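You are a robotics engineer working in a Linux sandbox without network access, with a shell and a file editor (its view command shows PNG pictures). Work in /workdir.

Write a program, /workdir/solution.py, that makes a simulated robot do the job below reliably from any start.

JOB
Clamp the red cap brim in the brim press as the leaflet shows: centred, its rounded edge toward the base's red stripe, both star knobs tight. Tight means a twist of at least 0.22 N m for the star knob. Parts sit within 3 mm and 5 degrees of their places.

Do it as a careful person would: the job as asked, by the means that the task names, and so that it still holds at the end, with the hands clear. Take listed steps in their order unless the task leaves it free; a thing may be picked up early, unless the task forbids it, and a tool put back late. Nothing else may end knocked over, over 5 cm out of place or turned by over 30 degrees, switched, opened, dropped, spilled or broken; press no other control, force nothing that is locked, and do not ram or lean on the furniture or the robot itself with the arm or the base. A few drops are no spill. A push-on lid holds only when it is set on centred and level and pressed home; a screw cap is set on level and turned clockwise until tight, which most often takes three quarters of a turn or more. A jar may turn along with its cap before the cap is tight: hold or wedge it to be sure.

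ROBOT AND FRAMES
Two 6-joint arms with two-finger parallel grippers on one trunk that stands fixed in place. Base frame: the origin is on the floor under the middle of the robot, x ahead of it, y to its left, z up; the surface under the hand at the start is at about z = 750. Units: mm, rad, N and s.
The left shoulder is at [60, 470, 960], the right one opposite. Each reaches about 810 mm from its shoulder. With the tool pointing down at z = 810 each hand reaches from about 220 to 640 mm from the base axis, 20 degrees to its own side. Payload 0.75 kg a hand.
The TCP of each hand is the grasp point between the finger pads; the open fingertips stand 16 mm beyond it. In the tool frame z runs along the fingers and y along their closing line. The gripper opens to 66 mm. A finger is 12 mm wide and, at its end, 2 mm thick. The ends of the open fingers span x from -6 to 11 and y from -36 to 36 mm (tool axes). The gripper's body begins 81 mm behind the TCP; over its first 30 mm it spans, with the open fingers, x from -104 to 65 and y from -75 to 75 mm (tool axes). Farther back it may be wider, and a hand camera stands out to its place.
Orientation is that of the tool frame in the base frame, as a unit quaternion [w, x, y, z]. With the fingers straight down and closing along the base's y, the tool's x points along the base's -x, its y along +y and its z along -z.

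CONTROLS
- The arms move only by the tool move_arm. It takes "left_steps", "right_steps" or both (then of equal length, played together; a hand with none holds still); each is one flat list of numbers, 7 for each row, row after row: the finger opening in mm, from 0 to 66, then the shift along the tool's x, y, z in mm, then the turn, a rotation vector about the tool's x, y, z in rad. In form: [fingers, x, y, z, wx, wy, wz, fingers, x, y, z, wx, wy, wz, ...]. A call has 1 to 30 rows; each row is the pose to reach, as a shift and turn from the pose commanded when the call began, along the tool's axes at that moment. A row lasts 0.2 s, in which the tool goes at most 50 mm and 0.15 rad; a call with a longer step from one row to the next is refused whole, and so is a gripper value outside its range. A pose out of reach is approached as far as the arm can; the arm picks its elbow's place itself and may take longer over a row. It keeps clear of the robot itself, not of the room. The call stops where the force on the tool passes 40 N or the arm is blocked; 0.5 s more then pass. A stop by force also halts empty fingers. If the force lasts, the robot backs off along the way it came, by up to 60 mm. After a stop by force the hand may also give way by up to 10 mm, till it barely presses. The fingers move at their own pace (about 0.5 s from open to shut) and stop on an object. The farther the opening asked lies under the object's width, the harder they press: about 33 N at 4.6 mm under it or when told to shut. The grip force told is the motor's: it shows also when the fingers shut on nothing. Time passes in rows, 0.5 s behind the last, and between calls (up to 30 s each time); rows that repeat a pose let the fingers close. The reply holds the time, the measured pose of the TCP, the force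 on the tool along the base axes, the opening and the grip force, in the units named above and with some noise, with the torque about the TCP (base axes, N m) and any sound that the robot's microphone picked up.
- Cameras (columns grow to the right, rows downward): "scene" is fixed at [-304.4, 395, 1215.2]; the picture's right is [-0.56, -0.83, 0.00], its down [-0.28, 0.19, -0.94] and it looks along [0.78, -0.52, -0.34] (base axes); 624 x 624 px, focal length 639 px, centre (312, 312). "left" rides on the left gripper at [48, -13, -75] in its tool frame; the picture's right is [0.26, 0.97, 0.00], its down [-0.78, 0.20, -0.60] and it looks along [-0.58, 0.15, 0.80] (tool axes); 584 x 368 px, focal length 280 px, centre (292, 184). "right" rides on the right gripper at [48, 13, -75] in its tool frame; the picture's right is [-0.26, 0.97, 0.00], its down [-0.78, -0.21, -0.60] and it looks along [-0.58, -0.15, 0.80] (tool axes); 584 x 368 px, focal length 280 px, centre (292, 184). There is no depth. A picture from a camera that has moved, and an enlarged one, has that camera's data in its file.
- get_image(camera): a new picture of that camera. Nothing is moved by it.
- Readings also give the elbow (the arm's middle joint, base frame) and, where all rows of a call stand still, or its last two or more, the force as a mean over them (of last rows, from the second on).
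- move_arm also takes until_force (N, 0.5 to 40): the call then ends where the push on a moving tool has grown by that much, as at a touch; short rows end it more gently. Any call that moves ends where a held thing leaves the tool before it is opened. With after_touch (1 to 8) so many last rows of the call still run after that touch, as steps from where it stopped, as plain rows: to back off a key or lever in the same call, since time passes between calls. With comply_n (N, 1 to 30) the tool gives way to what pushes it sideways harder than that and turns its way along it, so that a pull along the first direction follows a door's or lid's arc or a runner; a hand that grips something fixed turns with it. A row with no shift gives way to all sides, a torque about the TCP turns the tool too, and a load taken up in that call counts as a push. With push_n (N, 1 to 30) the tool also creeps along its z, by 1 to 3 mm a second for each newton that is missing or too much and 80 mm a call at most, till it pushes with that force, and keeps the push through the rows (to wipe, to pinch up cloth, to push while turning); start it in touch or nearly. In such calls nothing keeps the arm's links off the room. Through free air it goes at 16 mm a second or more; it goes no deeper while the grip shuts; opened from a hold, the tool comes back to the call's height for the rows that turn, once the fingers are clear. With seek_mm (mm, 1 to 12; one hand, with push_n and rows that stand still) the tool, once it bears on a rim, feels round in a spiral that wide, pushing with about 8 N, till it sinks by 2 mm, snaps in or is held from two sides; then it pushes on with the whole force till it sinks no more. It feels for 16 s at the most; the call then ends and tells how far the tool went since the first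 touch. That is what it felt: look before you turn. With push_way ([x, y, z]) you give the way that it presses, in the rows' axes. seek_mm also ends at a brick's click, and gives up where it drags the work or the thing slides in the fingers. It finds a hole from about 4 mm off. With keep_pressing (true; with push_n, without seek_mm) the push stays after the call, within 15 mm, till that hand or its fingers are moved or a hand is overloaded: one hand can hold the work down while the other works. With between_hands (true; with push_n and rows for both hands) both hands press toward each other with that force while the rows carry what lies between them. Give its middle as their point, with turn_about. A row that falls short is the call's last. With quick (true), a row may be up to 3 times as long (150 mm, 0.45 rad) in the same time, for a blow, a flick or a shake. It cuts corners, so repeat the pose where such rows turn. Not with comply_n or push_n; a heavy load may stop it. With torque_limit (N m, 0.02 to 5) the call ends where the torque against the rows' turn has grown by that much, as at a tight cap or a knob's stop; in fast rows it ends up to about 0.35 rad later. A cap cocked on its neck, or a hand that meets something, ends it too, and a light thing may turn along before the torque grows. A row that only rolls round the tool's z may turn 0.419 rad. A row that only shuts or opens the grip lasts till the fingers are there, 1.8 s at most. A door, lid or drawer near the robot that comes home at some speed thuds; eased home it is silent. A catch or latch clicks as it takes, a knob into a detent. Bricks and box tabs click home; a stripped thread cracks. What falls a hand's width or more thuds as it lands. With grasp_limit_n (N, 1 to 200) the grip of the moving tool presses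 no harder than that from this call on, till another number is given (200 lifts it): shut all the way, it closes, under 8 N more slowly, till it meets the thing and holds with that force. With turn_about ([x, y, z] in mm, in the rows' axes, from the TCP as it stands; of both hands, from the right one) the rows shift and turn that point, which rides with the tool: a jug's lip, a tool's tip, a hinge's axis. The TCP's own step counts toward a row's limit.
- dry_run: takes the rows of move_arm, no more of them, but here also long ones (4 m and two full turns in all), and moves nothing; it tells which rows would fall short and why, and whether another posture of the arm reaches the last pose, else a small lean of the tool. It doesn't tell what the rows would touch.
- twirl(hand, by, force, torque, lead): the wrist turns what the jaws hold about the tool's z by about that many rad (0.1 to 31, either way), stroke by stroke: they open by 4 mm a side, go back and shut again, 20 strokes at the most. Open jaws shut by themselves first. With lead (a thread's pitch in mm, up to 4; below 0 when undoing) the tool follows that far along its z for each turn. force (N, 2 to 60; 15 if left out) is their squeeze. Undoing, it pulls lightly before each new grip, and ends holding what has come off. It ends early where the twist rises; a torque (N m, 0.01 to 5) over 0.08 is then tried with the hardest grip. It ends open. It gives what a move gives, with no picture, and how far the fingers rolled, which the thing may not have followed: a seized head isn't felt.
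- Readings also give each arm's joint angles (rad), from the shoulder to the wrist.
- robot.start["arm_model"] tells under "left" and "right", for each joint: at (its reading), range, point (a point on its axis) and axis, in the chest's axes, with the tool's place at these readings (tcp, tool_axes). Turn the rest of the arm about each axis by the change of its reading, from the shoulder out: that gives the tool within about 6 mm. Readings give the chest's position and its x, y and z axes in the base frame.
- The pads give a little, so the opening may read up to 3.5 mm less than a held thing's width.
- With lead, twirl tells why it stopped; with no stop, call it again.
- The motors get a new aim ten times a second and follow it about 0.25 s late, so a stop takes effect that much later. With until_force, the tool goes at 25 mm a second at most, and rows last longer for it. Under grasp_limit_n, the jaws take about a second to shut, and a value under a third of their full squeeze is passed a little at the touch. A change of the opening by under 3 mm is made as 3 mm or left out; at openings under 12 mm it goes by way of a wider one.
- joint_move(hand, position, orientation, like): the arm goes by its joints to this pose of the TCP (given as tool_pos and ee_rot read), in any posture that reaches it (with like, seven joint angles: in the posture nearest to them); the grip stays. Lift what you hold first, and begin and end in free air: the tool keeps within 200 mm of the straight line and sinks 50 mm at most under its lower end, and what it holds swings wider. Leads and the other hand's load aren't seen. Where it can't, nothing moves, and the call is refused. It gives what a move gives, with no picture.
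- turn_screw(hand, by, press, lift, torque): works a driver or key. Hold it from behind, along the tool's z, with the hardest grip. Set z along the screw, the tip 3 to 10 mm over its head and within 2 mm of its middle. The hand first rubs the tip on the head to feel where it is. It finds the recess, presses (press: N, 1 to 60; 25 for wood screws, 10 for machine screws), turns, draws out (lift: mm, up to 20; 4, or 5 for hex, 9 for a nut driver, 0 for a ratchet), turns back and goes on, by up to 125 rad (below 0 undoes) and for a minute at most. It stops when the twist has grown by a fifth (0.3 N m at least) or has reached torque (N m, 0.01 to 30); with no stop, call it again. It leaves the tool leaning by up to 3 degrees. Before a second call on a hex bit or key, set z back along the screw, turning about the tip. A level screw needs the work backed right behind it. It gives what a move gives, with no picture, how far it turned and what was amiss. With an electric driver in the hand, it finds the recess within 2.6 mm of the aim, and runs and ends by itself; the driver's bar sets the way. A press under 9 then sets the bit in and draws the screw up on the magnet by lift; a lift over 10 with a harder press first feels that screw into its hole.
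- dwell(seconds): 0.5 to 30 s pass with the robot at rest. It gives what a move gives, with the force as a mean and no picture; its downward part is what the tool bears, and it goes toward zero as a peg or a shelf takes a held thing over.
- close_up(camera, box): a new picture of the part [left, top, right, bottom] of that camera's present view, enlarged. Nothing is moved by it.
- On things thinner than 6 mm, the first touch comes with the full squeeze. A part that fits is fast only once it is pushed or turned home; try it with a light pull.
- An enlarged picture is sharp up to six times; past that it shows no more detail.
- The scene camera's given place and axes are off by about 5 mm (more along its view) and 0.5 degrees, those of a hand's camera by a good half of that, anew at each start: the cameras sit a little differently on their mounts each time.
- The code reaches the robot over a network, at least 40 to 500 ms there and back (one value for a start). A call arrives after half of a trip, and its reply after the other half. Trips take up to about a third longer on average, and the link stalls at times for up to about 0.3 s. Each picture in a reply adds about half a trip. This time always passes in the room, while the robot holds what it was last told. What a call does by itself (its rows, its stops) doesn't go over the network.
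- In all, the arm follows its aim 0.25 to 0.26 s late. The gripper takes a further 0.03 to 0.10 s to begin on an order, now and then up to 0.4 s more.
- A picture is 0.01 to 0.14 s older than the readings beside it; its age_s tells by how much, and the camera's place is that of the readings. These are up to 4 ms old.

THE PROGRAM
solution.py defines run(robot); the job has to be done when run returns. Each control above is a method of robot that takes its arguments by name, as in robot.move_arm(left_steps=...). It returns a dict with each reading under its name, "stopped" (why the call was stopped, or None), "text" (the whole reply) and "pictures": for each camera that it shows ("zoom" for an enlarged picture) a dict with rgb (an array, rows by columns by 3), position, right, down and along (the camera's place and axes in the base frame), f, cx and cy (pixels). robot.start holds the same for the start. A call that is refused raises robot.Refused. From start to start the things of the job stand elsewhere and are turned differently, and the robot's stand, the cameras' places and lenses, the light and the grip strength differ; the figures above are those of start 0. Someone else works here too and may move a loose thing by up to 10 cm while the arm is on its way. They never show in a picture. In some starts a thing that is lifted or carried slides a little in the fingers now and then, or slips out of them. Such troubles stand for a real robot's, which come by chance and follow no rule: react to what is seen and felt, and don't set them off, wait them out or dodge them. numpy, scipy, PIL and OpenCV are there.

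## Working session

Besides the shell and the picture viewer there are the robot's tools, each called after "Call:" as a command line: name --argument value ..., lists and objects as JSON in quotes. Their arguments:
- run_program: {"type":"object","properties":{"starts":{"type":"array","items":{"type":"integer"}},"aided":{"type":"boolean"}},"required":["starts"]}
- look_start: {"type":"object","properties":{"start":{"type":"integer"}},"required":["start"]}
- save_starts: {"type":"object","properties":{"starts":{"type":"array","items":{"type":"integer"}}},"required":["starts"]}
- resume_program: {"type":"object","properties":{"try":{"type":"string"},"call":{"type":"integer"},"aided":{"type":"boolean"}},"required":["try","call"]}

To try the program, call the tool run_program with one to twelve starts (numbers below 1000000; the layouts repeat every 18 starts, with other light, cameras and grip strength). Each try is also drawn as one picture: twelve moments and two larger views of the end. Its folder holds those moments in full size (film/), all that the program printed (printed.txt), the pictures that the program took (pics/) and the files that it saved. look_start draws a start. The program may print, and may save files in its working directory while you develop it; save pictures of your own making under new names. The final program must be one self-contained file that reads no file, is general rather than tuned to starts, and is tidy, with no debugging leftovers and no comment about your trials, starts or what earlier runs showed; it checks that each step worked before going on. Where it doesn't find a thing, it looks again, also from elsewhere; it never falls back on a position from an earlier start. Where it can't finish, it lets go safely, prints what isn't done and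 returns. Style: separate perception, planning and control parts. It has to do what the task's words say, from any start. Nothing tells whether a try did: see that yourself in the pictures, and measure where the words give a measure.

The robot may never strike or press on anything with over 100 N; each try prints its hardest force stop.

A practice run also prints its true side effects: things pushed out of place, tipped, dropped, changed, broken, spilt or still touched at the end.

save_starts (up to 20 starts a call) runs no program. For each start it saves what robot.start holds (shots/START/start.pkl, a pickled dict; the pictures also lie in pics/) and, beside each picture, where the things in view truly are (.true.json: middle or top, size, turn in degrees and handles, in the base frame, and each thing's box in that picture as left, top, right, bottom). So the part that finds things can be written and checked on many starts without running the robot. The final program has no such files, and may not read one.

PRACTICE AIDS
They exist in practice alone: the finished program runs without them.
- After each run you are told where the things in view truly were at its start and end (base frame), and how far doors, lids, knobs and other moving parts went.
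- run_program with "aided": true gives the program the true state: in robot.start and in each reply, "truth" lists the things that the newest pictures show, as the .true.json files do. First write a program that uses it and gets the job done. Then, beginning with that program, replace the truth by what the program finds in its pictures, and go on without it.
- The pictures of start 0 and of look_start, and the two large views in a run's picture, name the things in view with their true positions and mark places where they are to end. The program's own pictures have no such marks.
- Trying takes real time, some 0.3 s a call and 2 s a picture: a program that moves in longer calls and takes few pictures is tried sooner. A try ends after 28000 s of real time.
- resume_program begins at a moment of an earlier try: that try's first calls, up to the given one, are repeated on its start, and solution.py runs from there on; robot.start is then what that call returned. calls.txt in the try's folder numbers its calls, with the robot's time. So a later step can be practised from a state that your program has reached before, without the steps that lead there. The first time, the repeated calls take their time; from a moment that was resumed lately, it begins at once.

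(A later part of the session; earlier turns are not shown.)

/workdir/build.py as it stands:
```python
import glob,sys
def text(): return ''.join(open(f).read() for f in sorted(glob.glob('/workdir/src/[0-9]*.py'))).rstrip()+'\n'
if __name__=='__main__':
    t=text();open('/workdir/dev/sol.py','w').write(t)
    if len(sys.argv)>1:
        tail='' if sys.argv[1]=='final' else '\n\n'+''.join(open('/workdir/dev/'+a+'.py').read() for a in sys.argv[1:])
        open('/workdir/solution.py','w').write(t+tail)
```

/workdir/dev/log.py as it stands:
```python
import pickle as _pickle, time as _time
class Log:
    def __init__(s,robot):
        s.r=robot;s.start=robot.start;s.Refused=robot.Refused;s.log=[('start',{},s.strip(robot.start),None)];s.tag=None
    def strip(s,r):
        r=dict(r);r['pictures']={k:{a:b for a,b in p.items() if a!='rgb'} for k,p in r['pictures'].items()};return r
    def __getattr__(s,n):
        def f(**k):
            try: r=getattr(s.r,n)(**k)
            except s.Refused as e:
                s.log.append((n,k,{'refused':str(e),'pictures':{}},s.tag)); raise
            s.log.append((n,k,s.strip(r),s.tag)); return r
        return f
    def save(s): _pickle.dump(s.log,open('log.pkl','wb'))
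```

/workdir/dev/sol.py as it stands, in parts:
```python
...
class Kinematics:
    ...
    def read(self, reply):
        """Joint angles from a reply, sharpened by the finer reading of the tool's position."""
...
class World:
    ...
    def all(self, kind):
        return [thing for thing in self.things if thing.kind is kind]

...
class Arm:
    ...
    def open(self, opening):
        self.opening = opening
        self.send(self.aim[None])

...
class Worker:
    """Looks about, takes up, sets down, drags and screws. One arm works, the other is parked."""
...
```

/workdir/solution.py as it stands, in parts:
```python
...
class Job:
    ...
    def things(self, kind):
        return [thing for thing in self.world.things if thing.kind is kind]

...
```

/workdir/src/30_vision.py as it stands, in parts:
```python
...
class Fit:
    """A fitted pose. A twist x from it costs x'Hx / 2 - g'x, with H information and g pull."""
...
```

```bash
cd /workdir && cat src/40_eyes.py src/25_kinds.py; cat dev/mock.py dev/x_job.py dev/all.sh
```

```text
# ======================================================================================
# Perception: looking, tracking and finding
# ======================================================================================

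WORK_AREA = ((130, -520), (770, 560))
TABLE_GRID = Grid((0, -700), (1000, 760), 2)


def area_round(point, radius):
    return np.clip([point[:2] - radius, point[:2] + radius], *WORK_AREA)


class Eyes:
    """Takes pictures and keeps the world's estimate in step with them."""

    def __init__(self, link, world):
        self.link, self.world = link, world
        self.tables, self.fingers = {}, []
        self.known = np.zeros(TABLE_GRID.shape, bool)

    def look(self, camera):
        return self.view_of(camera, self.link.call("get_image", camera=camera)["pictures"][camera], self.link.reply)

    def view_of(self, camera, picture, reply):
        arms = self.world.arms
        joints = {hand: arms[hand].read(reply) for hand in HANDS}
        if camera in HANDS:
            exact = arms[camera].solve(camera_pose(picture) @ inv(self.world.mounts[camera]))
            if np.abs(exact - joints[camera]).max() < 0.02:
                joints[camera] = exact
        view = View(camera, picture, joints, {hand: reply[hand + "_opening"] for hand in HANDS})
        self.prepare(view)
        return view

    def prepare(self, view):
        """Mask the camera's own fingers and set its white balance."""
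        view.table = self.tables.get(view.camera, view.table)
        if view.camera in HANDS:
            back = inv(self.world.mount(view.camera))
            view.mask([(hull, back @ shift(y=side * view.openings[view.camera] / 2))
                       for side, hull in FINGER_HULLS.items()])

    def sight(self, view, without=None):
        """What may hide a thing in this view: the other things and the other grippers."""
        world = self.world
        camera = world.camera(view)
        solids = [(thing.kind.mesh, world.pose(thing, view.joints))
                  for thing in world.things if thing is not without]
        for hand in sorted(set(HANDS) - {view.camera}):
            tool = world.pose(hand, view.joints)
            solids += [(GRIPPER_BODY, tool)] + [(hull, tool @ shift(y=side * view.openings[hand] / 2))
                                                for side, hull in FINGER_HULLS.items()]
        return Sight(view, camera, [(mesh, inv(camera) @ T) for mesh, T in solids])

    # ---- things whose place is about known

    def measure(self, view, thing, doubt=0.0):
        """Fit a thing where it is expected; doubt widens the search by so many times the slack."""
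        world = self.world
        T, slope = world.relative(view, thing)
        if not view.may_show(thing.kind.mesh, T):
            return Fit(T)
        solids = self.sight(view, thing).solids if thing.slot else []
        spread = 1.5 * slope @ world.cov @ slope.T + doubt ** 2 * world.slack_in(slope) + world.SIGHTING_ERROR
        return fit(thing.kind, [Sight(view, np.eye(4), solids)], T, spread)

    def remeasure(self, view, thing, moved, found):
        """A fit that allows for `moved` having been pushed a little, if it is clearly the better one."""
        before = self.world.cov.copy()
        self.world.loosen(moved, spread_of(moved.kind, moved.local, 5, 0.2, 0.001, min(4 / moved.kind.mesh.radius, 0.3)))
        wider = self.measure(view, thing)
        if wider.points >= 20 and wider.match > max(found.match + 0.15, 0.7):
            return wider
        self.world.cov = before
        return found

    def digest(self, view, focus=None, without=None):
        """Update all that a picture shows, the large things first. Gives the fit of each thing in view."""
        seen = {}
        for thing in sorted(self.world.things, key=lambda thing: (thing.kind is not BASE, -thing.kind.mesh.radius)):
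            if thing is without or (found := self.measure(view, thing)).points < 20:
                continue
            press = thing if thing.kind is BASE else thing.parent
            if found.match < 0.6 and isinstance(press, Thing) and thing.kind.mesh.radius > 50:
                found = self.remeasure(view, thing, press, found)
            if found.match < 0.8 and thing is focus:
                found = self.remeasure(view, thing, thing, found)
            if found.good:
                self.world.absorb(view, thing, found)
            seen[thing] = found
        return seen

    def finger_sightings(self, view):
        """The fingertips tell how the camera sits on its hand."""
        view.mask(())
        fingers = [Thing(kind, view.camera, shift(y=side * view.openings[view.camera] / 2))
                   for side, kind in FINGERS.items()]
        return [(view, finger, self.measure(view, finger)) for finger in fingers]

    # ---- things whose place is not known

    def floors_under(self, points):
        """The heights of the table, the boards and the base's plate under these points."""
        heights = np.full(len(points), TABLE)
        for thing in self.world.things:
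            if thing.kind in (BRIM_BOARD, CLAMP_BOARD, BASE):
                local = carry(inv(self.world.pose(thing)), points)
                over = (np.abs(local) < thing.kind.mesh.vertices.max(0))[:, :2].all(1)
                heights[over] = TABLE + (PLATE_TOP if thing.kind is BASE else BOARD_TOP)
        return np.unique(heights)

    def best_sights(self, sights, kind, T, count):
        """The sights that show most of a thing at pose T."""
        def shown(sight):
            points = carry(inv(sight.camera) @ T, kind.surface[0][::10])
            free = sight.view.is_free(sight.view.project(points)) & (points[:, 2] > 20)
            free[free] = ~hidden(points[free], sight.solids)
            return free.mean() ** 2 * sight.view.f / norm(points.mean(0))

        merits = np.array([shown(sight) for sight in sights])
        return [sights[i] for i in np.argsort(-merits)[:count] if merits[i] > 0.1 * merits.max()]

    def coverage(self, views, points):
        """How many good pictures there are of each point."""
        return sum((view.shows(carry(inv(self.world.camera(view)), points), 250) for view in views),
                   np.zeros(len(points)))

    def off_leaflet(self, points):
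        """Which points lie clear of the leaflet, whose drawings look like the things."""
        clear = np.ones(points.shape[:-1], bool)
        for leaflet in self.world.all(LEAFLET):
            local = carry(inv(self.world.pose(leaflet)), points)
            clear &= (np.abs(local[..., 0]) > 215) | (local[..., 1] < -102)
        return clear

    def hunches(self, kind, sights, area, count):
        """Resting poses where the colours suggest a thing of this kind, or where a holder would offer it."""
        grid = Grid(*area, 4 if kind.mesh.radius < 50 else 6)
        allowed = self.off_leaflet(np.dstack([grid.point(*np.indices(grid.shape)), np.full(grid.shape, TABLE)]))
        proposals = ColourVolume(sights, grid).proposals(kind, 4 + count * (len(kind.rests) + 2), allowed)
        for merit, roll, yaw, x, y in proposals:
            if merit > 0.4 * proposals[min(count, len(proposals)) - 1][0]:
                for floor in self.floors_under(carry(kind.resting(roll, yaw, x, y, TABLE), kind.surface[0])):
                    for lift in kind.lifts if floor == TABLE + BOARD_TOP else (0,):
                        yield kind.resting(roll, yaw, x, y, floor + lift)
        for board in self.world.all(CLAMP_BOARD) if kind is WASHER else ():
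            for (*_, x, y), way in itertools.product(board.kind.holders, (1, -1)):
                yield self.world.pose(board) @ shift(way * x, way * y, BOARD_TOP + kind.lifts[-1])

    def candidates(self, kind, views, area, count, without=None, guesses=()):
        """Scored poses of a kind in an area, best first and clear of one another and of known things."""
        sights = [self.sight(view, without) for view in views]
        scored = []
        for T in (*guesses, *self.hunches(kind, sights, area, count)):
            chosen = self.best_sights(sights, kind, T, 4)
            tilt = 0.13 if kind.leans else 0.03
            found = fit(kind, chosen, T, spread_of(kind, T, 4, 3, tilt, 0.08 + 2 / kind.mesh.radius))
            if found.points >= 20 and self.off_leaflet(kind.middle_at(found.pose)[None])[0]:
                scored.append((found.match * (0.3 + 0.7 * colour_match(kind, chosen, found.pose)), found.pose))
        taken = [thing.kind.middle_at(self.world.pose(thing)) for thing in self.world.things if thing is not without
                 and (thing.kind is kind or (not thing.parent and max(thing.kind.mesh.radius, kind.mesh.radius) < 50))]
        out = []
        for score, T in sorted(scored, key=lambda entry: -entry[0]):
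            if all(norm((kind.middle_at(T) - other)[:2]) > 16 for other in taken):
                out.append((score, T))
                taken.append(kind.middle_at(T))
        return out

    # ---- the first look round

    def balance(self, views):
        """Each camera's white balance, from the colour of the table top."""
        x, y = np.mgrid[250:600:6, -350:400:6].reshape(2, -1)
        points = np.c_[x, y, np.full(len(x), TABLE)]
        for camera in sorted({view.camera for view in views}):
            samples = []
            for view in (view for view in views if view.camera == camera):
                pixels = view.project(carry(inv(self.world.camera(view)), points))
                samples.append(hues(view.rgb).reshape(-1, 3)[view.index(pixels[view.is_free(pixels)])])
            self.tables[camera] = table_hues(np.vstack(samples))

    def find_boards(self, views):
        """The two largest patches of wood; the brim's board is the one with red over it."""
        sights = [self.sight(view) for view in views]
        volume = ColourVolume(sights, Grid(*WORK_AREA, 8))
        places = [np.array(place[3:]) for place in volume.proposals(BRIM_BOARD, 20)]
        places = places[:1] + [place for place in places if norm(place - places[0]) > 220][:1]
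        if len(places) < 2:
            return False
        red = ndimage.uniform_filter(volume.layer(("brim",), 6), 25)
        places.sort(key=lambda place: -red[volume.grid.index(place)])
        for kind, place in zip((BRIM_BOARD, CLAMP_BOARD), places):
            guesses = kind.resting(0, np.arange(8) * HALF / 8, *place, TABLE)
            chosen = self.best_sights(sights, kind, guesses[0], 3)
            merits = [sum(fit(kind, [sight], T, spread_of(kind, T, 20, 8, 0.03, 0.1)).match for sight in chosen)
                      for T in guesses]
            T = guesses[np.argmax(merits)]
            self.world.add(kind, T, spread_of(kind, T, 15, 0.2, 0.001, 0.12))
        return True

    def find_leaflet(self, views):
        """The large white sheet that faces the robot, with bare table before and beside it."""
        sights = [self.sight(view) for view in views]
        volume = ColourVolume(sights, Grid((400, -450), (1000, 500), 10))
        patches = (("white", [(x, z / 2 - 95, z) for x in range(-200, 201, 25) for z in (21, 70)]),
                   ("table", [(x, -115, 0) for x in range(-200, 201, 25)]),
                   ("table", [(x, y, 0) for x in (-235, 235) for y in (-80, -50)]))
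        turns = shift(z=TABLE) @ turn_z(np.linspace(-0.6, 0.6, 19) - QUARTER)
        scores = np.array([np.prod([volume.mean((colour,), carry(turn, np.array(spots))) for colour, spots in patches], 0)
                           for turn in turns])
        turn, i, j = np.unravel_index(scores.argmax(), scores.shape)
        T = shift(*volume.grid.point(i, j)) @ turns[turn]
        for size in (20, 8):
            T = fit(LEAFLET, sights, T, spread_of(LEAFLET, T, size, 0.2, 0.001, size / 200)).pose
        self.world.add(LEAFLET, T, spread_of(LEAFLET, T, 5, 0.2, 0.001, 0.03))

    def home(self, kind):
        """Where a kind of thing is first looked for: at its board, and the base between the boards."""
        brim, clamp = (self.world.all(board)[0].local[:3, 3] for board in (BRIM_BOARD, CLAMP_BOARD))
        return (brim + clamp) / 2 if kind is BASE else brim if kind in (LOWER, BRIM) else clamp

    def find(self, kind, views, count):
        for score, T in self.candidates(kind, views, area_round(self.home(kind), 270), count)[:count]:
            if score > kind.sure_score:
                self.world.add(kind, *found_at(kind, T))

    def calibrate(self, views, doubt):
        """Fit all known things in all views, then solve for everything together."""
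        sightings = self.fingers + [(view, thing, self.measure(view, thing, doubt))
                                    for view in views for thing in self.world.things]
        self.world.adjust([entry for entry in sightings if entry[2].good], np.geomspace(doubt, 1, 5))
        return sightings

    def find_landmarks(self, views):
        """Set up the cameras and find the boards. Gives whether both were found."""
        self.fingers = []
        for hand in HANDS:
            self.fingers += max((self.finger_sightings(view) for view in views if view.camera == hand),
                                key=lambda sightings: sum(found.match for *_, found in sightings))
        self.world.adjust(self.fingers, (1, 1))
        for _ in range(2):
            for view in views:
                self.prepare(view)
            self.balance(views)
        return self.find_boards(views)

    def find_all(self, views):
        """Calibrate on the large things, then find the small ones."""
        for doubt in (8, 5):
            self.calibrate(views, doubt)
        for kinds in ((BASE, BRIM), (LOWER, UPPER)):
            for kind in kinds:
                self.find(kind, views, 1)
            self.calibrate(views, 3)
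        self.find_leaflet(views)
        for kind in (KNOB, SLEEVE, WASHER):
            self.find(kind, views, 2)
        self.calibrate(views, 2)
        self.turn_boards()
        self.chart(views)

    def turn_boards(self):
        """A board looks the same after half a turn; what it offers shows where its holders are."""
        for board_kind, kind in ((BRIM_BOARD, BRIM), (CLAMP_BOARD, WASHER)):
            for board in self.world.all(board_kind):
                holders = np.array(board_kind.holders)[:, 3:]
                places = np.reshape([(inv(board.local) @ thing.local)[:2, 3] for thing in self.world.all(kind)], (-1, 1, 2))
                if norm(places + holders).min(initial=99) < norm(places - holders).min(initial=99):
                    self.world.redefine(board, turn_z(HALF))

    def chart(self, views):
        """Mark as known the cells that show bare table, and those under and close to known things."""
        seen, bare = np.zeros((2,) + TABLE_GRID.shape)
        for view in views:
            sight = self.sight(view)
            free = view.free * view.uncovered(sight.solids)
            tint = (hues(view.rgb) - view.table) / (1.1, 0.06, 0.06)
            seen += TABLE_GRID.sample(sight, free.astype(np.float32), TABLE)
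< truncated lines 280-316 >
...depths))
        tilt, depth = tilt.ravel(), depth.ravel()
        poses = shift(z=self.station) @ tool_down(0, tilt) @ shift(-3.0 * (depth > 8), 0, -depth)
        return poses, np.array([self.depths[value] for value in depth])


def everywhere(points):
    return np.ones(len(points), bool)


@dataclass(eq=False)
class Kind:
    """What is known of a kind of thing before it is seen."""
    name: str
    mesh: Mesh
    coats: tuple                         # (materials, the points of the surface that show them)
    rests: tuple = ((0.0, WHOLE),)       # (roll about x, the turn after which it looks the same)
    lifts: tuple = (0.0,)                # heights above a board at which holders offer it
    round: bool = False                  # turns freely about its own z
    plain: object = everywhere           # tells where the mesh's edges show plainly in pictures
    leans: bool = False                  # may lie aslant over the edge of a board
    holders: tuple = ()                  # (half x, half y, top, x, y) of the posts that stand on it
    sure_score: float = 0.66             # with which a candidate is believed at once
    grip: Grip = None

    @cached_property
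    def colours(self):
        return tuple(name for colours, _ in self.coats for name in colours)

    @cached_property
    def surface(self):
        return self.mesh.scatter(400)

    @cached_property
    def cloud(self):
        """Points about 2 mm apart on the thing and its holders."""
        meshes = [self.mesh] + [Mesh(block(a, b, 0, top, x, y)) for a, b, top, x, y in self.holders]
        return np.vstack([mesh.scatter(int(mesh.areas.sum() / 3))[0] for mesh in meshes])

    @cached_property
    def twins(self):
        """The motions after which the thing is as good as before."""
        spins = turn_z(np.arange(self.grip.spins) * WHOLE / self.grip.spins)
        flip = shift(z=2 * self.mesh.middle[2]) @ turn_x(HALF)
        return np.vstack([spins, flip @ spins]) if self.grip.reversible else spins

    def middle_at(self, T):
        return carry(T, self.mesh.middle[None])[..., 0, :]

    def resting(self, roll, yaw, x, y, floor):
        """The pose with the middle over (x, y) and the lowest point at the height `floor`."""
        rolled = turn_x(roll) @ shift(*-self.mesh.middle)
        return shift(x, y, floor - carry(rolled, self.mesh.vertices)[:, 2].min()) @ turn_z(yaw) @ rolled


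def all_over(*colours):
    return ((colours, everywhere),)


def plain_on_base(points):
    """The stripe outshines the plate's edge beside it, and the rails' tops outshine their feet."""
    x, y, z = points.T
    return (y > -41) & ((np.abs(x) > 90) | (np.abs(y) > 30) | (z > PLATE_TOP + 4))


BASE = Kind("press base", base_mesh(),
            ((("steel", "black"), lambda p: (p[:, 1] > -30) & (p[:, 2] < PLATE_TOP + 0.05)),
             (("stripe",), lambda p: (np.abs(p[:, 1] + 36) < 3) & (p[:, 2] > PLATE_TOP + 0.05))),
            plain=plain_on_base, sure_score=0.5)
BRIM_BOARD = Kind("brim board", Mesh(block(130, 85, 0, BOARD_TOP)), all_over("board", "mould", "brim"),
                  ((0, HALF),), holders=((18, 45, 50, 55, 0),))
CLAMP_BOARD = Kind("clamp board", Mesh(block(145, 85, 0, BOARD_TOP)), all_over("board", "mould"), ((0, HALF),),
                   holders=tuple((3, 3, 23, x, y) for x in (-20, 70) for y in (5, 60)))
LEAFLET = Kind("leaflet", Mesh(stack((0, -210, 210, -96, -94), (265, -210, 210, 37, 39))), all_over("white"))
LOWER = Kind("lower mould", lower_mould_mesh(), all_over("mould"), ((0, HALF), (QUARTER, WHOLE)), leans=True,
             grip=Grip(46, WIDE_OPEN, 200, 34, {0: 0}, 45, 2, weight=1.6, bother=5))
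UPPER = Kind("upper mould", upper_mould_mesh(), all_over("mould"), ((0, HALF), (QUARTER, WHOLE), (HALF, HALF)),
             plain=lambda p: (np.abs(p[:, 0]) > 77) | (np.abs(p[:, 2] - BAR_BOTTOM) > 0.6),
             leans=True, grip=Grip(40, 60, 200, 36, {9: 0}, 37.5, 2, weight=1.2, bother=9))
BRIM = Kind("brim", brim_mesh(), all_over("brim"), ((0, WHOLE), (HALF, WHOLE)), lifts=(0, 11), leans=True,
            grip=Grip(58, WIDE_OPEN, 5, 36.5, {9: 0}, 45, 1, bother=7))
SLEEVE = Kind("sleeve", Mesh(hollow=[tube(10, 4.4, SLEEVE_LENGTH, 0.5, 1)]), all_over("white", "zinc"),
              ((0, 0), (QUARTER, HALF)), round=True, grip=Grip(20, 40, 200, 44, {5: 0, 11: 0.5}, 135, 24, True))
WASHER = Kind("washer", Mesh(hollow=[tube(12, 4.35, WASHER_THICKNESS, 0.5, 0.5)]), all_over("white", "zinc"),
              ((0, 0),), lifts=(0, 10), round=True, leans=True,
              grip=Grip(24, 42, 200, 1.5, {12: 0, 15: 2}, 45, 24, True, bother=7))
KNOB = Kind("star knob", knob_mesh(),
            ((("black", "steel"), lambda p: p[:, 2] > 9.6), (("brass",), lambda p: p[:, 2] < 9.4)),
            ((0, WHOLE / 6), (1.0, WHOLE), (QUARTER, WHOLE), (HALF, WHOLE / 6)),
            grip=Grip(35, 56, 200, 18, {6: 0, 11: 0.7, 15: 2}, 180, 24, bother=2))
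FINGERS = {side: Kind("finger", finger_mesh(side, FINGER_TIP), all_over("black"), plain=lambda p: p[:, 2] > -28)
           for side in (1, -1)}
FINGER_HULLS = {side: finger_mesh(side, FINGER_TIP + FINGER_ROOT, 0.7) for side in (1, -1)}
GRIPPER_BODY = Mesh(stack((-81, -104, 65, -75, 75), (-200, -60, 40, -75, 75)))
"""whole job on an ideal arm, perception stubbed: python mock.py layouts.."""
import sys,os,pickle,time,glob,numpy as np,cv2
sys.path.insert(0,'/workdir');import build
os.makedirs('/tmp/mock%d'%os.getpid(),exist_ok=True);os.chdir('/tmp/mock%d'%os.getpid())
__name__='run_path'
exec(compile(build.text()+open('/workdir/dev/log.py').read()+open('/workdir/dev/x_job.py').read(),'sol','exec'))
class Mock:
    class Refused(Exception): pass
    def __init__(s,start):
        s.start=start;s.K={h:Kinematics(start,h) for h in HANDS};s.aim={h:s.K[h].read(start) for h in HANDS};s.q=dict(s.aim);s.op={h:66 for h in HANDS};s.t=0;s.strokes=0
    def reply(s,**k):
        r=dict(clock=s.t,stopped=None,text='',pictures={},**k)
        for h in HANDS: r.update({h+'_joint angles':s.K[h].as_read(s.q[h]),h+'_tool_pos':s.K[h].tool(s.q[h])[:3,3],h+'_opening':s.op[h],h+'_ft_force':[0,0,0],h+'_wrist_torque':[0,0,.6]})
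        return r
    def joint_move(s,hand,position,orientation,like):
        s.aim[hand]=s.q[hand]=s.K[hand].solve(pose(Rotation.from_quat(np.roll(orientation,-1)).as_matrix(),position));return s.reply()
    def move_arm(s,**k):
        for h in HANDS:
            if h+'_steps' in k:
                R=np.reshape(k[h+'_steps'],(-1,7));T=nudge(R[:,1:]);d=offset(np.concatenate([np.eye(4)[None],T[:-1]]),T)
                assert np.isfinite(R).all()
                if len(R)>30 or norm(d[:,:3]).max()>50 or (norm(d[:,3:])>np.where(norm(d[:,:5])<1e-3,.419,.15)).any(): raise s.Refused('step %.0f %.2f'%(norm(d[:,:3]).max(),norm(d[:,3:]).max()))
                Q=s.K[h].solve(s.K[h].tool(s.aim[h])@T);Q=np.vstack([s.aim[h],Q]);s.aim[h]=Q[-1];s.strokes+='torque_limit' in k;arm=s.job.worker.arms[h];s.t+=.2*len(R)+.7
                if _goal[0] is not None: s.q[h]=_goal[0]
                else: s.q[h]=s.q[h]+(Q[-1]-Q[0])*np.eye(6)[5]
                if R[-1,0]>0: s.op[h]=R[-1,0]
                elif not arm.held and s.op[h]>9:
                    t=min([t for t in s.job.world.things if t.kind.grip],key=lambda t:norm(t.kind.middle_at(s.job.world.pose(t))-arm.tool[:3,3]))
                    s.op[h]=t.kind.grip.width-1.5 if norm(t.kind.middle_at(s.job.world.pose(t))-arm.tool[:3,3])<32 else 6
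        return dict(s.reply(),stopped='tight' if 'torque_limit' in k and s.strokes%4==0 and not arm.held else None)
    def twirl(s,**k): return dict(s.reply(),stopped='tight',text='twist rose')
    def dwell(s,**k): return s.reply()
_goal=[None]
def _w(n):
    f=getattr(Arm,n)
    def g(s,path,*a,**k):
        _goal[0]=path[-1]
        try: f(s,path,*a,**k)
        finally: _goal[0]=None
    setattr(Arm,n,g)
_w('follow');_w('float_through')
def _tighten(s,seat):
    s.stand_on_stud(seat.thing,seat,0);c=min(s.knob_hold(h,seat.thing)[0] for h in HANDS);msg.append('T%.1f'%c);return True
Worker.tighten=_tighten
def print(*a,**k):
    if str(a[0]).startswith('Trouble') and '!'+a[0][9:50] not in msg: msg.append('!'+a[0][9:50])
SURVEYS=[f'009_start{i}' for i in range(18,27)]+[f'010_start{i}' for i in range(27,36)]
_pics=[0]
def _count(s,c): _pics[0]+=1
Eyes.look=_count;Eyes.digest=lambda s,v,*a,**k:{t:True for t in s.world.things};Eyes.measure=lambda s,v,t,*a:Fit(np.eye(4),match=1.)
if os.environ.get('DBG'): exec(open('/workdir/dev/dbg.py').read())
for i in sys.argv[1:]:
    start=pickle.load(open('/workdir/runs/'+SURVEYS[int(i)]+'/log.pkl','rb'))[0][2]
    for c,p in start['pictures'].items(): p['rgb']=np.zeros((368,584,3),'uint8')
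    M=Mock(start);robot=_R[0]=Log(M);job=M.job=Job(robot);W=job.world;t0=time.time();_pics[0]=0
    W.errors,things,_=pickle.load(open(f'/workdir/dev/cal_{i}.pkl','rb'))
    for n,T in things: W.add(_KINDS[n],T,np.eye(6)*1e-4)
    job.eyes.known=np.unpackbits(np.load(f'/workdir/dev/known_{i}.npy'))[:np.prod(TABLE_GRID.shape)].reshape(TABLE_GRID.shape)>0
    job.worker.begin();Job.survey=lambda s:None
    for seat in job.seats: seat.parent=job.base;seat.thing=job.things(seat.kind)[job.seats_for(seat.kind).index(seat)]
    msg=[];f0=Worker.let_go;d0=Worker.drag
    def lg(s,t,seat):
        msg.append(t.kind.name.split()[-1 if t.kind is KNOB else 0][:3]+t.parent[0].upper()+'%d'%np.degrees(np.arccos(-s.arms[t.parent].tool[2,2]))+('' if seat.parent else '*'));W.put(t,t.parent,inv(s.arms[t.parent].tool)@shift(z=7*(t.kind is KNOB and bool(seat.parent)))@W.pose(seat.parent)@seat.local,np.eye(6));f0(s,t,seat)
    def dg(s,b,h,*a): d0(s,b,h,*a);st=state_of(W.pose(b));msg.append('D'+h[0]+('(%.0f,%.0f,%.0f)'%(st[0],st[1],np.degrees(st[2])) if os.environ.get('DBG') else ''))
    Worker.let_go,Worker.drag=lg,dg
    try: job.work();job.leave()
    except Exception as e: msg.append('!! '+(repr(e)+' '+' '.join(f.name for f in _tb.extract_tb(e.__traceback__)[2:]) if isinstance(e,Trouble) else _tb.format_exc()[-300:].replace("\n"," ")))
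    Worker.let_go,Worker.drag=f0,d0
    _print(i,*msg,'| %d calls %d pics %.0fs cpu %.0fs'%(len(robot.log),_pics[0],M.t,time.time()-t0),flush=True)
_U(open(glob.glob('ck_*')[0],'rb')).load()
os.system('cp trace.txt /tmp/trace.txt; rm -r /tmp/mock%d'%os.getpid())
import os as _os, traceback as _tb, sys as _sys
_KINDS={k.name:k for k in (BASE,BRIM_BOARD,CLAMP_BOARD,LEAFLET,LOWER,UPPER,BRIM,SLEEVE,WASHER,KNOB)}
_trace=open('trace.txt','w');_R=[None];_T0=_time.time()
def tr(*a): print('[%d %.0fs]'%(len(_R[0].log)-1+_R[0].base,_R[0].clock()),*a,file=_trace,flush=True)
def _clock(s): return next((e[2]['clock'] for e in s.log[::-1] if 'clock' in e[2]),0)
Log.clock=_clock;Log.base=0
_print=print
def print(*a,**k):
    if 'file' in k: return _print(*a,**k)
    tr('PRINT',*a)
    if not str(a[0]).startswith('  '): _print(str(len(_R[0].log)-1+_R[0].base),*[str(x)[:150] for x in a])
class _P(_pickle.Pickler):
    def persistent_id(s,o):
        if isinstance(o,Kind): return o.name if o.name in _KINDS else 'finger'
        if isinstance(o,Log): return 'robot'
        if isinstance(o,type) and globals().get(o.__name__) is o and o.__module__==Job.__module__: return 'cls:'+o.__name__
        if isinstance(o,View) and not getattr(o,'blank',False): return 'view'
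class _U(_pickle.Unpickler):
    def persistent_load(s,i): return _R[0] if i=='robot' else globals()[i[4:]] if i[:4]=='cls:' else _KINDS.get(i)
def _ck(job,name):
    for v in job.worker.blanks.values(): v.blank=True;v.maps={}
    _P(open('ck_%d_%s.pkl'%(len(_R[0].log)-1+_R[0].base,name),'wb')).dump(job)
def _overlay(eyes,v):
    im=np.clip(v.rgb*1.3,0,255).astype('uint8')
    for t in eyes.world.things:
        T=eyes.world.pose(t,v.joints)
        if not v.may_show(t.kind.mesh,inv(eyes.world.camera(v))@T) or t.kind is LEAFLET: continue
        o=Outline(t.kind,T,eyes.sight(v,t),500);ok=v.is_free(o.pixels)
        for (x,y),r in zip(o.pixels[ok]+.5,o.rim[ok]): im[int(y),int(x)]=(0,255,0) if r else (0,255,255)
    return im
_dig,_mea,_look=Eyes.digest,Eyes.measure,Eyes.look;_fits=[]
def _measure(s,v,t,*a,**k):
    f=_mea(s,v,t,*a,**k)
    if f.points>=20: _fits.append('%s%d'%(t.kind.name.split()[0][:4] if t.kind not in(BRIM_BOARD,CLAMP_BOARD) else 'B',100*f.match))
    return f
def _lk(s,c):
    v=_look(s,c);v.n=len(_R[0].log)-1+_R[0].base;return v
def _digest(s,v,*a,**k):
    _fits.clear();out=_dig(s,v,*a,**k);tr('see',v.camera,v.n,*_fits)
    im=_overlay(s,v);cv2.putText(im,str(v.n),(4,16),0,.55,(255,255,0));cv2.imwrite('obs_%d.jpg'%v.n,im[...,::-1],[1,93]);return out
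Eyes.digest,Eyes.measure,Eyes.look=_digest,_measure,_lk
_cand=Eyes.candidates
def _candidates(s,k,v,a,n,*b,**kw):
    C=_cand(s,k,v,a,n,*b,**kw);tr('cand',k.name,*['%d@%s'%(100*c[0],k.middle_at(c[1]).round().astype(int).tolist()) for c in C[:n+1]]);return C
Eyes.candidates=_candidates
_fol=Arm.follow
def _follow(s,path,*a,**k):
    _fol(s,path,*a,**k);g=s.world.tool(s.hand,path[-1]);t=s.tool
    tr('  at',s.hand,t[:3,3].round(1),'miss',(t-g)[:3,3].round(1),'tilt %.0f'%np.degrees(np.arccos(-t[2,2])),'F',s.reading('ft_force'),'op',s.reading('opening'))
Arm.follow=_follow
def _wrap(cls,n):
    f=getattr(cls,n)
    def g(s,*a,**k):
        tr(n.upper(),*[x.kind.name if isinstance(x,(Thing,Seat)) else x if isinstance(x,(str,float,int)) else np.round(x).tolist() if np.size(x)<4 else '' for x in a if not isinstance(x,Kind)])
        if cls is Job and n in('fill','place_base','finish'): _ck(s,n+(a[0].kind.name.split()[0] if a else ''))
        return f(s,*a,**k)
    setattr(cls,n,g)
for _c,_n in((Job,'fill place_base check_brim inspect'),(Worker,'take set_down let_go drag tighten refind'),(Arm,'')):
    for _m in _n.split():
        if hasattr(_c,_m): _wrap(_c,_m)
np.set_printoptions(suppress=True,linewidth=200)
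def run(robot):
    robot=_R[0]=Log(robot)
    try:
        if 'scene' not in robot.start['pictures'] or robot.start.get('clock',0)>1:
            f=min(open('/workdir/dev/resume.txt').read().split(),key=lambda f:abs(_U(open(f,'rb')).load().worker.link.reply['clock']-robot.start['clock']));robot.base=int(f.split('ck_')[1].split('_')[0]);job=_U(open(f,'rb')).load();job.worker.link.reply=dict(job.worker.link.reply,**{k:v for k,v in robot.start.items() if k!='pictures'})
            Job.survey=lambda s:None
            if 'place_base' not in f: Job.place_base=lambda s:None
        else: job=Job(robot)
        try: job.work()
        except Trouble as e: print('Giving up:',e)
        job.leave();print('undone',[s.kind.name for s in job.seats if not s.done])
    except Exception:
        t=_tb.format_exc();tr(t);_print(t[-130:])
    finally:
        tr('END real %.0f'%(_time.time()-_T0));robot.save()
#!/bin/bash
export OMP_NUM_THREADS=1; cd /workdir/dev; (python $1 0 1 2 3 4 5 6 7 8 > o1.txt 2>&1 &  python $1 9 10 11 12 13 14 15 16 17 > o2.txt 2>&1; wait); cat o1.txt o2.txt | grep -v "twist rose" | cut -c1-${2:-330} | head -40
```

```bash
cd /workdir/dev && python - <<'E'
s=open('mock.py').read()
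s=s.replace("job.things(seat.kind)","W.all(seat.kind)")
s=s.replace("Eyes.digest=lambda s,v,*a,**k:{t:True for t in s.world.things}","Eyes.digest=lambda s,v,*a,**k:{t:Fit(np.eye(4),points=50,match=1.) for t in s.world.things}")
s=s.replace("Worker.tighten=_tighten","Worker.tighten=_tighten\nWorker.refind=lambda s,*a:None\n_st=Worker.start_thread\nWorker.start_thread=lambda s,*a:_st(s,*a) or True")
open('mock.py','w').write(s)
E
OMP_NUM_THREADS=1 timeout 500 python mock.py 0 2 2>&1 | cut -c1-600; cat ../src/30_vision.py | sed -n 1,400p
```

```text
0 Dr lowL14 briL14 sleR0 sleR0 uppR0 wasR0 wasR0 knoR0 T0.4 knoR0 T0.3 | 115 calls 63 pics 246s cpu 9s
2 Dl Dl lowL7 briL0 sleR22 sleR0 uppR0 wasR22 wasR0 knoR0* knoL0 T0.2 knoR0 T0.3 | 136 calls 70 pics 302s cpu 15s

# ======================================================================================
# Perception: pictures
# ======================================================================================

OPPONENT = np.array([[1 / 3, 1 / 3, 1 / 3], [1.2, -1.2, 0], [0.6, 0.6, -1.2]], np.float32)


class View:
    """A picture, with the readings of both arms when it was taken."""

    def __init__(self, camera, picture, joints, openings):
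        self.camera, self.joints, self.openings = camera, joints, openings
        self.rgb = np.asarray(picture["rgb"])
        self.f = picture["f"]
        self.centre = np.array([picture["cx"], picture["cy"]]) - 0.5
        self.size = np.array(self.rgb.shape[1::-1])
        self.table = np.zeros(3)
        self.mask(())

    def project(self, points):
        return points[..., :2] / np.maximum(points[..., 2:], 1) * self.f + self.centre

    def may_show(self, mesh, T):
        """Whether a solid at this pose in the camera's axes is in or near the picture."""
        points = carry(T, mesh.vertices)
        pixels = self.project(points[points[:, 2] > 15])
        return len(pixels) > 0 and (pixels.max(0) > 0).all() and (pixels.min(0) < self.size).all()

    def uncovered(self, solids):
        """The pixels off the border that none of these (mesh, pose in the camera's axes) cover."""
        free = np.ones(self.rgb.shape[:2], np.uint8)
        for mesh, T in solids:
            corners = carry(T, mesh.vertices)[mesh.faces]
            for triangle in self.project(corners[corners[..., 2].min(1) > 1]):
                cv2.fillConvexPoly(free, np.round(triangle).astype(np.int32), 0)
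        return cv2.erode(free, np.ones((5, 5), np.uint8), borderValue=0)

    def mask(self, solids):
        self.free, self.maps = self.uncovered(solids), {}

    def index(self, pixels, level=0):
        """Flat indices of the nearest pixels in the picture shrunk by `level` halvings."""
        width, height = self.size >> level
        spot = ((pixels + 0.5) * ((width, height) / self.size)).astype(np.int32)
        return np.clip(spot[..., 1], 0, height - 1) * width + np.clip(spot[..., 0], 0, width - 1)

    def is_free(self, pixels):
        return self.free.ravel()[self.index(pixels)] > 0

    def shows(self, points, near):
        """How well the picture shows these points in the camera's axes; best up to the distance `near`."""
        return self.is_free(self.project(points)) * np.minimum(1, (near / norm(points)) ** 3)

    def shrunk(self, image, level):
        return cv2.resize(image, tuple(self.size >> level), interpolation=cv2.INTER_AREA)

    @cached_property
    def tones(self):
        """Brightness and two colour differences, with about the same grain at all levels."""
        return cv2.GaussianBlur(np.sqrt(self.rgb.astype(np.float32) + 4) @ OPPONENT.T, (0, 0), 0.6)

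    @cached_property
    def faint(self):
        """The step in tone that just stands out from the grain."""
        return max(0.15, 2.5 * np.median(norm(self.tones[::4, 2::4] - self.tones[::4, :-2:4])))

    def share(self, colours):
        """How likely each pixel shows one of these materials."""
        if "materials" not in self.maps:
            self.maps["materials"] = materials(self.rgb, self.table)
        return sum(self.maps["materials"][name].astype(np.float32) for name in colours)

    def rim_map(self, colours, level):
        """Per pixel, four bytes that `rim_weights` turns into the evidence for an outline."""
        if (colours, level) not in self.maps:
            gx, gy = slopes(self.shrunk(self.tones, level))
            xx, yy, xy = (gx * gx).sum(2), (gy * gy).sum(2), (gx * gy).sum(2)
            edge = np.dstack([xx - yy, 2 * xy]) / (xx + yy + 0.5 ** 2)[..., None]
            step = -np.dstack(slopes(self.shrunk(self.share(colours), level)))
            free = self.shrunk(self.free.astype(np.float32), level) > 0.99
            free = cv2.erode(free.astype(np.uint8), np.ones((3, 3), np.uint8), borderValue=0)
            packed = np.round(np.dstack([edge, step]).clip(-1, 1) * 127) * free[..., None]
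            self.maps[colours, level] = packed.astype(np.int8).reshape(-1, 4)
        return self.maps[colours, level]

    def edges_near(self, pixels, normals, reach):
        """How far along each normal the likeliest edge lies, and how distinct it is (0 to 1)."""
        half = int(np.ceil(2.5 * reach)) + 2
        steps = np.arange(-half, half + 1)
        along = normals[:, ::-1] * (1, -1)
        grid = (pixels[:, None, None] + along[:, None, None] * np.array([-1.5, 0, 1.5])[:, None, None]
                + normals[:, None, None] * steps[:, None]).astype(np.float32)
        tones = cv2.remap(self.tones, grid.reshape(len(pixels), -1, 2), None, cv2.INTER_LINEAR,
                          borderMode=cv2.BORDER_REPLICATE).reshape(len(pixels), 3, -1, 3).mean(1)
        step = norm(tones[:, 2:] - tones[:, :-2])
        before, here, after = step[:, :-2], step[:, 1:-1], step[:, 2:]
        peak = (here >= before) & (here > after) & (here > self.faint)
        merit = peak * np.minimum(here, 2) * np.exp(-0.5 * (steps[2:-2] / reach) ** 2)
        best = np.arange(len(pixels)), merit.argmax(1)
        bend = np.minimum(before - 2 * here + after, -1e-6)
        distance = (steps[2:-2] + 0.5 * (before - after) / bend)[best]
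        return distance * peak[best], peak[best] * np.minimum(here[best] / (3 * self.faint), 1)


def slopes(image):
    return cv2.Sobel(image, cv2.CV_32F, 1, 0) / 4, cv2.Sobel(image, cv2.CV_32F, 0, 1) / 4


def rim_weights(normals):
    """An outline shows as an edge across its normal, and as the end of the thing's colour."""
    x, y = normals.T
    return np.c_[x * x - y * y, 2 * x * y, x, y].astype(np.float32) / (2 * 127)


def hidden(points, solids):
    """Which points lie behind one of the solids (mesh, pose), all in the camera's axes."""
    out = np.zeros(len(points), bool)
    rays = points / points[:, 2:]
    for mesh, T in solids:
        vertices = carry(T, mesh.vertices)
        near = ~out & (points[:, 2] > vertices[:, 2].min())
        if vertices[:, 2].min() > 5:
            spread = vertices / vertices[:, 2:]
            near &= ((rays >= spread.min(0)) & (rays <= spread.max(0))).all(1)
        if near.any():
            a, b, c = np.moveaxis(vertices[mesh.faces], 1, 0)
            sides = np.stack([np.cross(b, c), np.cross(c, a), np.cross(a, b)])
            volume = (a * sides[0]).sum(1)
            front = volume < -1e-6
            parts = (sides[:, front] / volume[front, None]) @ rays[near].T
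            out[near] = ((parts.min(0) > 1e-9) & (parts.sum(0) * (points[near, 2] - 0.4) > 1)).any(0)
    return out


# ======================================================================================
# Perception: fitting a known shape to pictures
# ======================================================================================

HALO = 0.25   # pixels by which a camera may make a whole outline seem wider or narrower


@dataclass
class Sight:
    """A view, the pose of its camera, and the other solids in the camera's axes."""
    view: View
    camera: np.ndarray
    solids: list


class Outline:
    """Points along those edges of a thing at pose T that a camera would see."""

    def __init__(self, kind, T, sight, count):
        mesh, self.view, self.back = kind.mesh, sight.view, inv(sight.camera)
        seen = self.back @ T
        facing = ((inv(seen)[:3, 3] - mesh.vertices[mesh.faces[:, 0]]) * mesh.normals).sum(1) > 0
        first, second = facing[mesh.edge_faces].T
        chosen = np.flatnonzero((first != second) | (mesh.creased & first & second))
        start, end = np.moveaxis(mesh.vertices[mesh.edges[chosen]], 1, 0)
        lengths = np.cumsum(norm(end - start))
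        distance = max(norm(carry(seen, mesh.middle))[0] - mesh.radius / 2, 40)
        gap = max(2.5 * distance / self.view.f, lengths[-1] / count)
        marks = np.arange(gap / 2, lengths[-1], gap)
        on = np.searchsorted(lengths, marks)
        self.tangents = unit(end - start)[on]
        self.points = end[on] - self.tangents * (lengths[on] - marks)[:, None]
        self.rim = (first != second)[chosen][on]
        outward = mesh.normals[mesh.edge_faces[chosen][on]].sum(1)
        across = np.cross(self.points - inv(seen)[:3, 3], self.tangents)
        self.tangents *= np.where((across * outward).sum(1) < 0, -1, 1)[:, None]
        self.keep((carry(seen, self.points)[:, 2] > 15) & kind.plain(self.points))
        self.keep(~hidden(carry(seen, self.points), [(mesh, seen)] + sight.solids))
        self.place(T)

    def keep(self, which):
        self.points, self.tangents, self.rim = self.points[which], self.tangents[which], self.rim[which]

    def place(self, T):
        """Pixels, outward normals, and the slope of each point's move along its normal by twist."""
        seen = self.back @ T
        points = carry(seen, self.points)
        across = np.cross(points, self.tangents @ seen[:3, :3].T)
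        across /= np.maximum(norm(across[:, :2]), 1e-9)[:, None]
        self.pixels, self.normals = self.view.project(points), across[:, :2]
        self.scale = self.view.f / np.maximum(points[:, 2], 1)
        slope = across * self.scale[:, None] @ seen[:3, :3]
        self.slopes = np.c_[slope, np.cross(self.points, slope)]

    def evidence(self, colours, poses, level):
        """For each of many poses, the summed evidence for the rim."""
        pixels = self.view.project(carry((self.back @ poses).astype(np.float32),
                                         self.points[self.rim].astype(np.float32)))
        found = self.view.rim_map(colours, level)[self.view.index(pixels, level)]
        return found.reshape(len(poses), -1) @ rim_weights(self.normals[self.rim]).ravel()


@dataclass
class Fit:
    """A fitted pose. A twist x from it costs x'Hx / 2 - g'x, with H information and g pull."""
    pose: np.ndarray
    information: np.ndarray = field(default_factory=lambda: np.zeros((6, 6)))
    pull: np.ndarray = field(default_factory=lambda: np.zeros(6))
    points: int = 0        # points of the rim in view
    match: float = 0.0     # the share of them that lie on an edge

    @property
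    def good(self):
        return self.points >= 20 and self.match >= 0.55


def search(kind, sights, T, spread):
    """The pose whose rim best agrees with the pictures, among those the covariance allows."""
    outlines = [Outline(kind, T, sight, 260) for sight in sights]
    outlines = [outline for outline in outlines if outline.rim.sum() > 5]
    if not outlines:
        return T
    slopes = np.vstack([outline.slopes[outline.rim] for outline in outlines])
    root = np.linalg.cholesky(spread)
    motion = (slopes @ root).T @ (slopes @ root) / len(slopes)
    blur = np.sqrt(np.trace(motion))
    if blur < 1.0:
        return T
    extent = max(np.ptp(outline.pixels, axis=0).min() for outline in outlines)
    top = int(np.clip(np.log2(min(blur / 2, extent / 7) + 1e-9), 0, 3))
    draw = np.random.default_rng(0).standard_normal
    trials = np.vstack([np.zeros(6), draw((int(np.clip(100 * (blur / 2 ** top) ** 2, 200, 3000)), 6))])
    for level in np.repeat(np.arange(top, -1, -1), 2):
        poses = T @ nudge(trials @ root.T)
        merit = sum(outline.evidence(kind.colours, poses, level) for outline in outlines)
        best = trials[np.argsort(0.5 * (trials ** 2).sum(1) - 150 * merit / len(slopes))[:20]]
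        jitter = np.linalg.cholesky(np.linalg.inv(4 * np.eye(6) + motion / (0.45 * 2 ** level) ** 2))
        trials = np.vstack([best, np.repeat(best, 15, 0) + draw((300, 6)) @ jitter.T])
    return T @ nudge(root @ best[0])


def fit(kind, sights, guess, spread):
    """Fit a thing's edges to the pictures, from a guess with this covariance of twist."""
    T = search(kind, sights, guess, spread)
    stiffness = np.linalg.inv(spread)
    for reach in (2.0, 1.5, 1.2, 1.0, 1.0):
        if reach in (2.0, 1.2):
            outlines = [Outline(kind, T, sight, 700) for sight in sights]
            for outline in outlines:
                outline.keep(outline.view.is_free(outline.pixels))
        result, matched = Fit(T), 0
        for outline in (outline for outline in outlines if len(outline.points)):
            outline.place(T)
            slack = max(1.0, 0.25 * np.median(outline.scale))
            miss, clear = outline.view.edges_near(outline.pixels, outline.normals, reach * slack)
            weight = clear * np.where(outline.rim, 1, 0.5) / (1 + (miss / (0.6 * reach * slack)) ** 2) ** 2
            weight /= (0.4 * slack) ** 2 * max(1, weight.sum() / 25)
            terms = np.c_[outline.slopes, miss, outline.rim]
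            sums = terms.T @ (terms * weight[:, None])
            sums -= np.outer(sums[7], sums[7]) / (sums[7, 7] + HALO ** -2)
            result.information += sums[:6, :6]
            result.pull += sums[:6, 6]
            result.points += outline.rim.sum()
            matched += (outline.rim & (clear > 0) & (np.abs(miss) < 0.9 * slack)).sum()
        result.match = matched / max(result.points, 1)
        if kind.round:
            result.information[5] = result.information[:, 5] = result.pull[5] = 0
        T = T @ nudge(np.linalg.solve(result.information + stiffness,
                                      result.pull - stiffness @ offset(guess, T)))
    return result


def colour_match(kind, sights, T):
    """How well the visible surface of a thing at pose T shows the colours it should."""
    points, normals = kind.surface
    agreed, counted = np.zeros((2, len(kind.coats)))
    for sight in sights:
        seen = inv(sight.camera) @ T
        spots = carry(seen, points)
        pixels = sight.view.project(spots)
        facing = -(unit(spots) * (normals @ seen[:3, :3].T)).sum(1)
        weights = np.where(facing > 0.2, facing, 0) * sight.view.is_free(pixels)
        weights[weights > 0] *= ~hidden(spots[weights > 0], [(kind.mesh, seen)] + sight.solids)
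        for i, (colours, where) in enumerate(kind.coats):
            share = sight.view.share(colours).ravel()[sight.view.index(pixels)]
            agreed[i] += (weights * share)[where(points)].sum()
            counted[i] += weights[where(points)].sum()
    return (agreed / np.maximum(counted, 1e-9)) @ np.sqrt(counted) / max(np.sqrt(counted).sum(), 1e-9)


# ======================================================================================
# Perception: searching the table for a kind of thing by its colours
# ======================================================================================

class Grid:
    """Square cells over a part of the table; maps on it are indexed [x, y]."""

    def __init__(self, low, high, cell):
        self.low, self.cell = np.array(low, float), cell
        self.shape = tuple(((high - self.low) // cell).astype(int) + 1)

    def index(self, points):
        cells = np.nan_to_num(np.round((points[..., :2] - self.low) / self.cell)).astype(int)
        return np.clip(cells[..., 0], 0, self.shape[0] - 1), np.clip(cells[..., 1], 0, self.shape[1] - 1)

    def point(self, i, j):
        return self.low + self.cell * np.stack([i, j], -1)

    def sample(self, sight, image, height):
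        """A picture's values at the cells raised to this height; zero behind the camera."""
        view = sight.view
        lens = np.array([[view.f, 0, view.centre[0]], [0, view.f, view.centre[1]], [0, 0, 1]])
        cells = np.array([[0, self.cell, self.low[0]], [self.cell, 0, self.low[1]], [0, 0, height], [0, 0, 1]])
        mapping = lens @ inv(sight.camera)[:3] @ cells
        i, j = np.ogrid[:self.shape[0], :self.shape[1]]
        ahead = mapping[2, 0] * j + mapping[2, 1] * i + mapping[2, 2] > 20
        return ahead * cv2.warpPerspective(image, mapping, self.shape[::-1],
                                           flags=cv2.INTER_LINEAR | cv2.WARP_INVERSE_MAP)


def disc(radius):
    return cv2.getStructuringElement(cv2.MORPH_ELLIPSE, (2 * int(radius) + 1,) * 2)


class ColourVolume:
    """For layers of cells above the table, how much of a colour all pictures show there."""
    LAYER = 7.0

    def __init__(self, sights, grid):
        self.sights, self.grid, self.layers, self.shares = sights, grid, {}, {}

    def layer(self, colours, number):
        if (colours, number) not in self.layers:
            if colours not in self.shares:
                self.shares[colours] = [s.view.free * (s.view.share(colours) if colours else np.float32(1))
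                                        for s in self.sights]
            total = sum(self.grid.sample(sight, share, TABLE + number * self.LAYER)
                        for sight, share in zip(self.sights, self.shares[colours]))
            self.layers[colours, number] = total / (self.layer((), number) + 0.3) if colours else total
        return self.layers[colours, number]

    def mean(self, colours, points):
        """For each cell, the mean share at these points taken relative to it."""
        total = np.zeros(self.grid.shape, np.float32)
        for x, y, z in points:
            i, j = int(round(x / self.grid.cell)), int(round(y / self.grid.cell))
            values = self.layer(colours, int(round((z - TABLE) / self.LAYER)))
            target = total[max(-i, 0):max(len(total) - i, 0), max(-j, 0):max(total.shape[1] - j, 0)]
            target += values[max(i, 0):, max(j, 0):][:target.shape[0], :target.shape[1]]
        return total / len(points)

    def proposals(self, kind, count, allowed=True):
        """Likely (score, roll, yaw, x, y) of a kind: its colours inside, and not around it."""
        points, normals = kind.surface
        out = []
        for roll, period in kind.rests:
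            T = kind.resting(roll, 0, 0, 0, TABLE + (BOARD_TOP + kind.lifts[-1]) / 2)
            upward = (normals @ T[:3, :3].T)[:, 2] > -0.5
            patches = [(colours, carry(T, points[where(points) & upward])) for colours, where in kind.coats]
            patches = [(colours, spots[::len(spots) // 24 + 1]) for colours, spots in patches if len(spots)]
            corners = carry(T, kind.mesh.vertices)
            rays = turn_z(np.arange(16) * WHOLE / 16 + 0.2)[:, :3, 0]
            reach = ((np.abs(corners[:, :2]).max(0) + 9) / np.abs(rays[:, :2])).min(1)
            around = rays * reach[:, None] + Z * corners[:, 2].mean()
            yaws = np.arange(0, max(period, 0.01), np.clip(7 / kind.mesh.radius, 0.1, WHOLE / 12))
            scores = np.array([np.mean([self.mean(colours, carry(turn, spots)) for colours, spots in patches], 0)
                               - 0.6 * self.mean(kind.colours, carry(turn, around)) for turn in turn_z(yaws)])
            best = scores.max(0) * allowed
            peaks = np.argwhere((best == ndimage.maximum_filter(best, 7)) & (best > 0.08))
            out += [(best[i, j], roll, yaws[scores[:, i, j].argmax()], *self.grid.point(i, j)) for i, j in peaks]
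        return sorted(out, reverse=True)[:count]
```

```bash
cd /workdir && python build.py log x_job && cat dev/rep.py && nproc && free -m
```

```text
"""python rep.py 020 : short report of each try of a batch"""
import sys,glob,re,pickle,numpy as np
for run in sorted(glob.glob('/workdir/runs/%s*'%sys.argv[1])):
    T=open(run+'/trace.txt').read().splitlines();ev=[]
    for l in T:
        m=re.match(r'\[(\d+) (\d+)s\] (.*)',l)
        if not m: ev.append(l.strip()[:70]) if 'Error' in l else None;continue
        n,t,x=m.groups();w=x.split()
        if w[0]=='TAKE': ev.append(w[2][:3].replace('sta','kno')+w[1][0].upper()+n)
        elif w[0]=='DRAG': ev.append('D')
        elif w[0]=='REFIND': ev.append('RF'+n)
        elif w[0]=='TIGHTEN': ev.append('T'+n)
        elif w[0]=='PRINT' and w[1] in('Trouble:','Giving','undone'): ev.append('<%s %s>'%(n,' '.join(w[2:]).replace('the ','')[:60]))
        elif w[0]=='END': ev.append('END %ss real%s'%(t,w[-1]))
    s=int(run.split('start')[1]);print(run.split('/')[-1],'L%d:'%(s%18),*ev)
2
               total        used        free      shared  buff/cache   available
Mem:            3984         349        3562          13         298        3635
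Swap:              0           0           0
```

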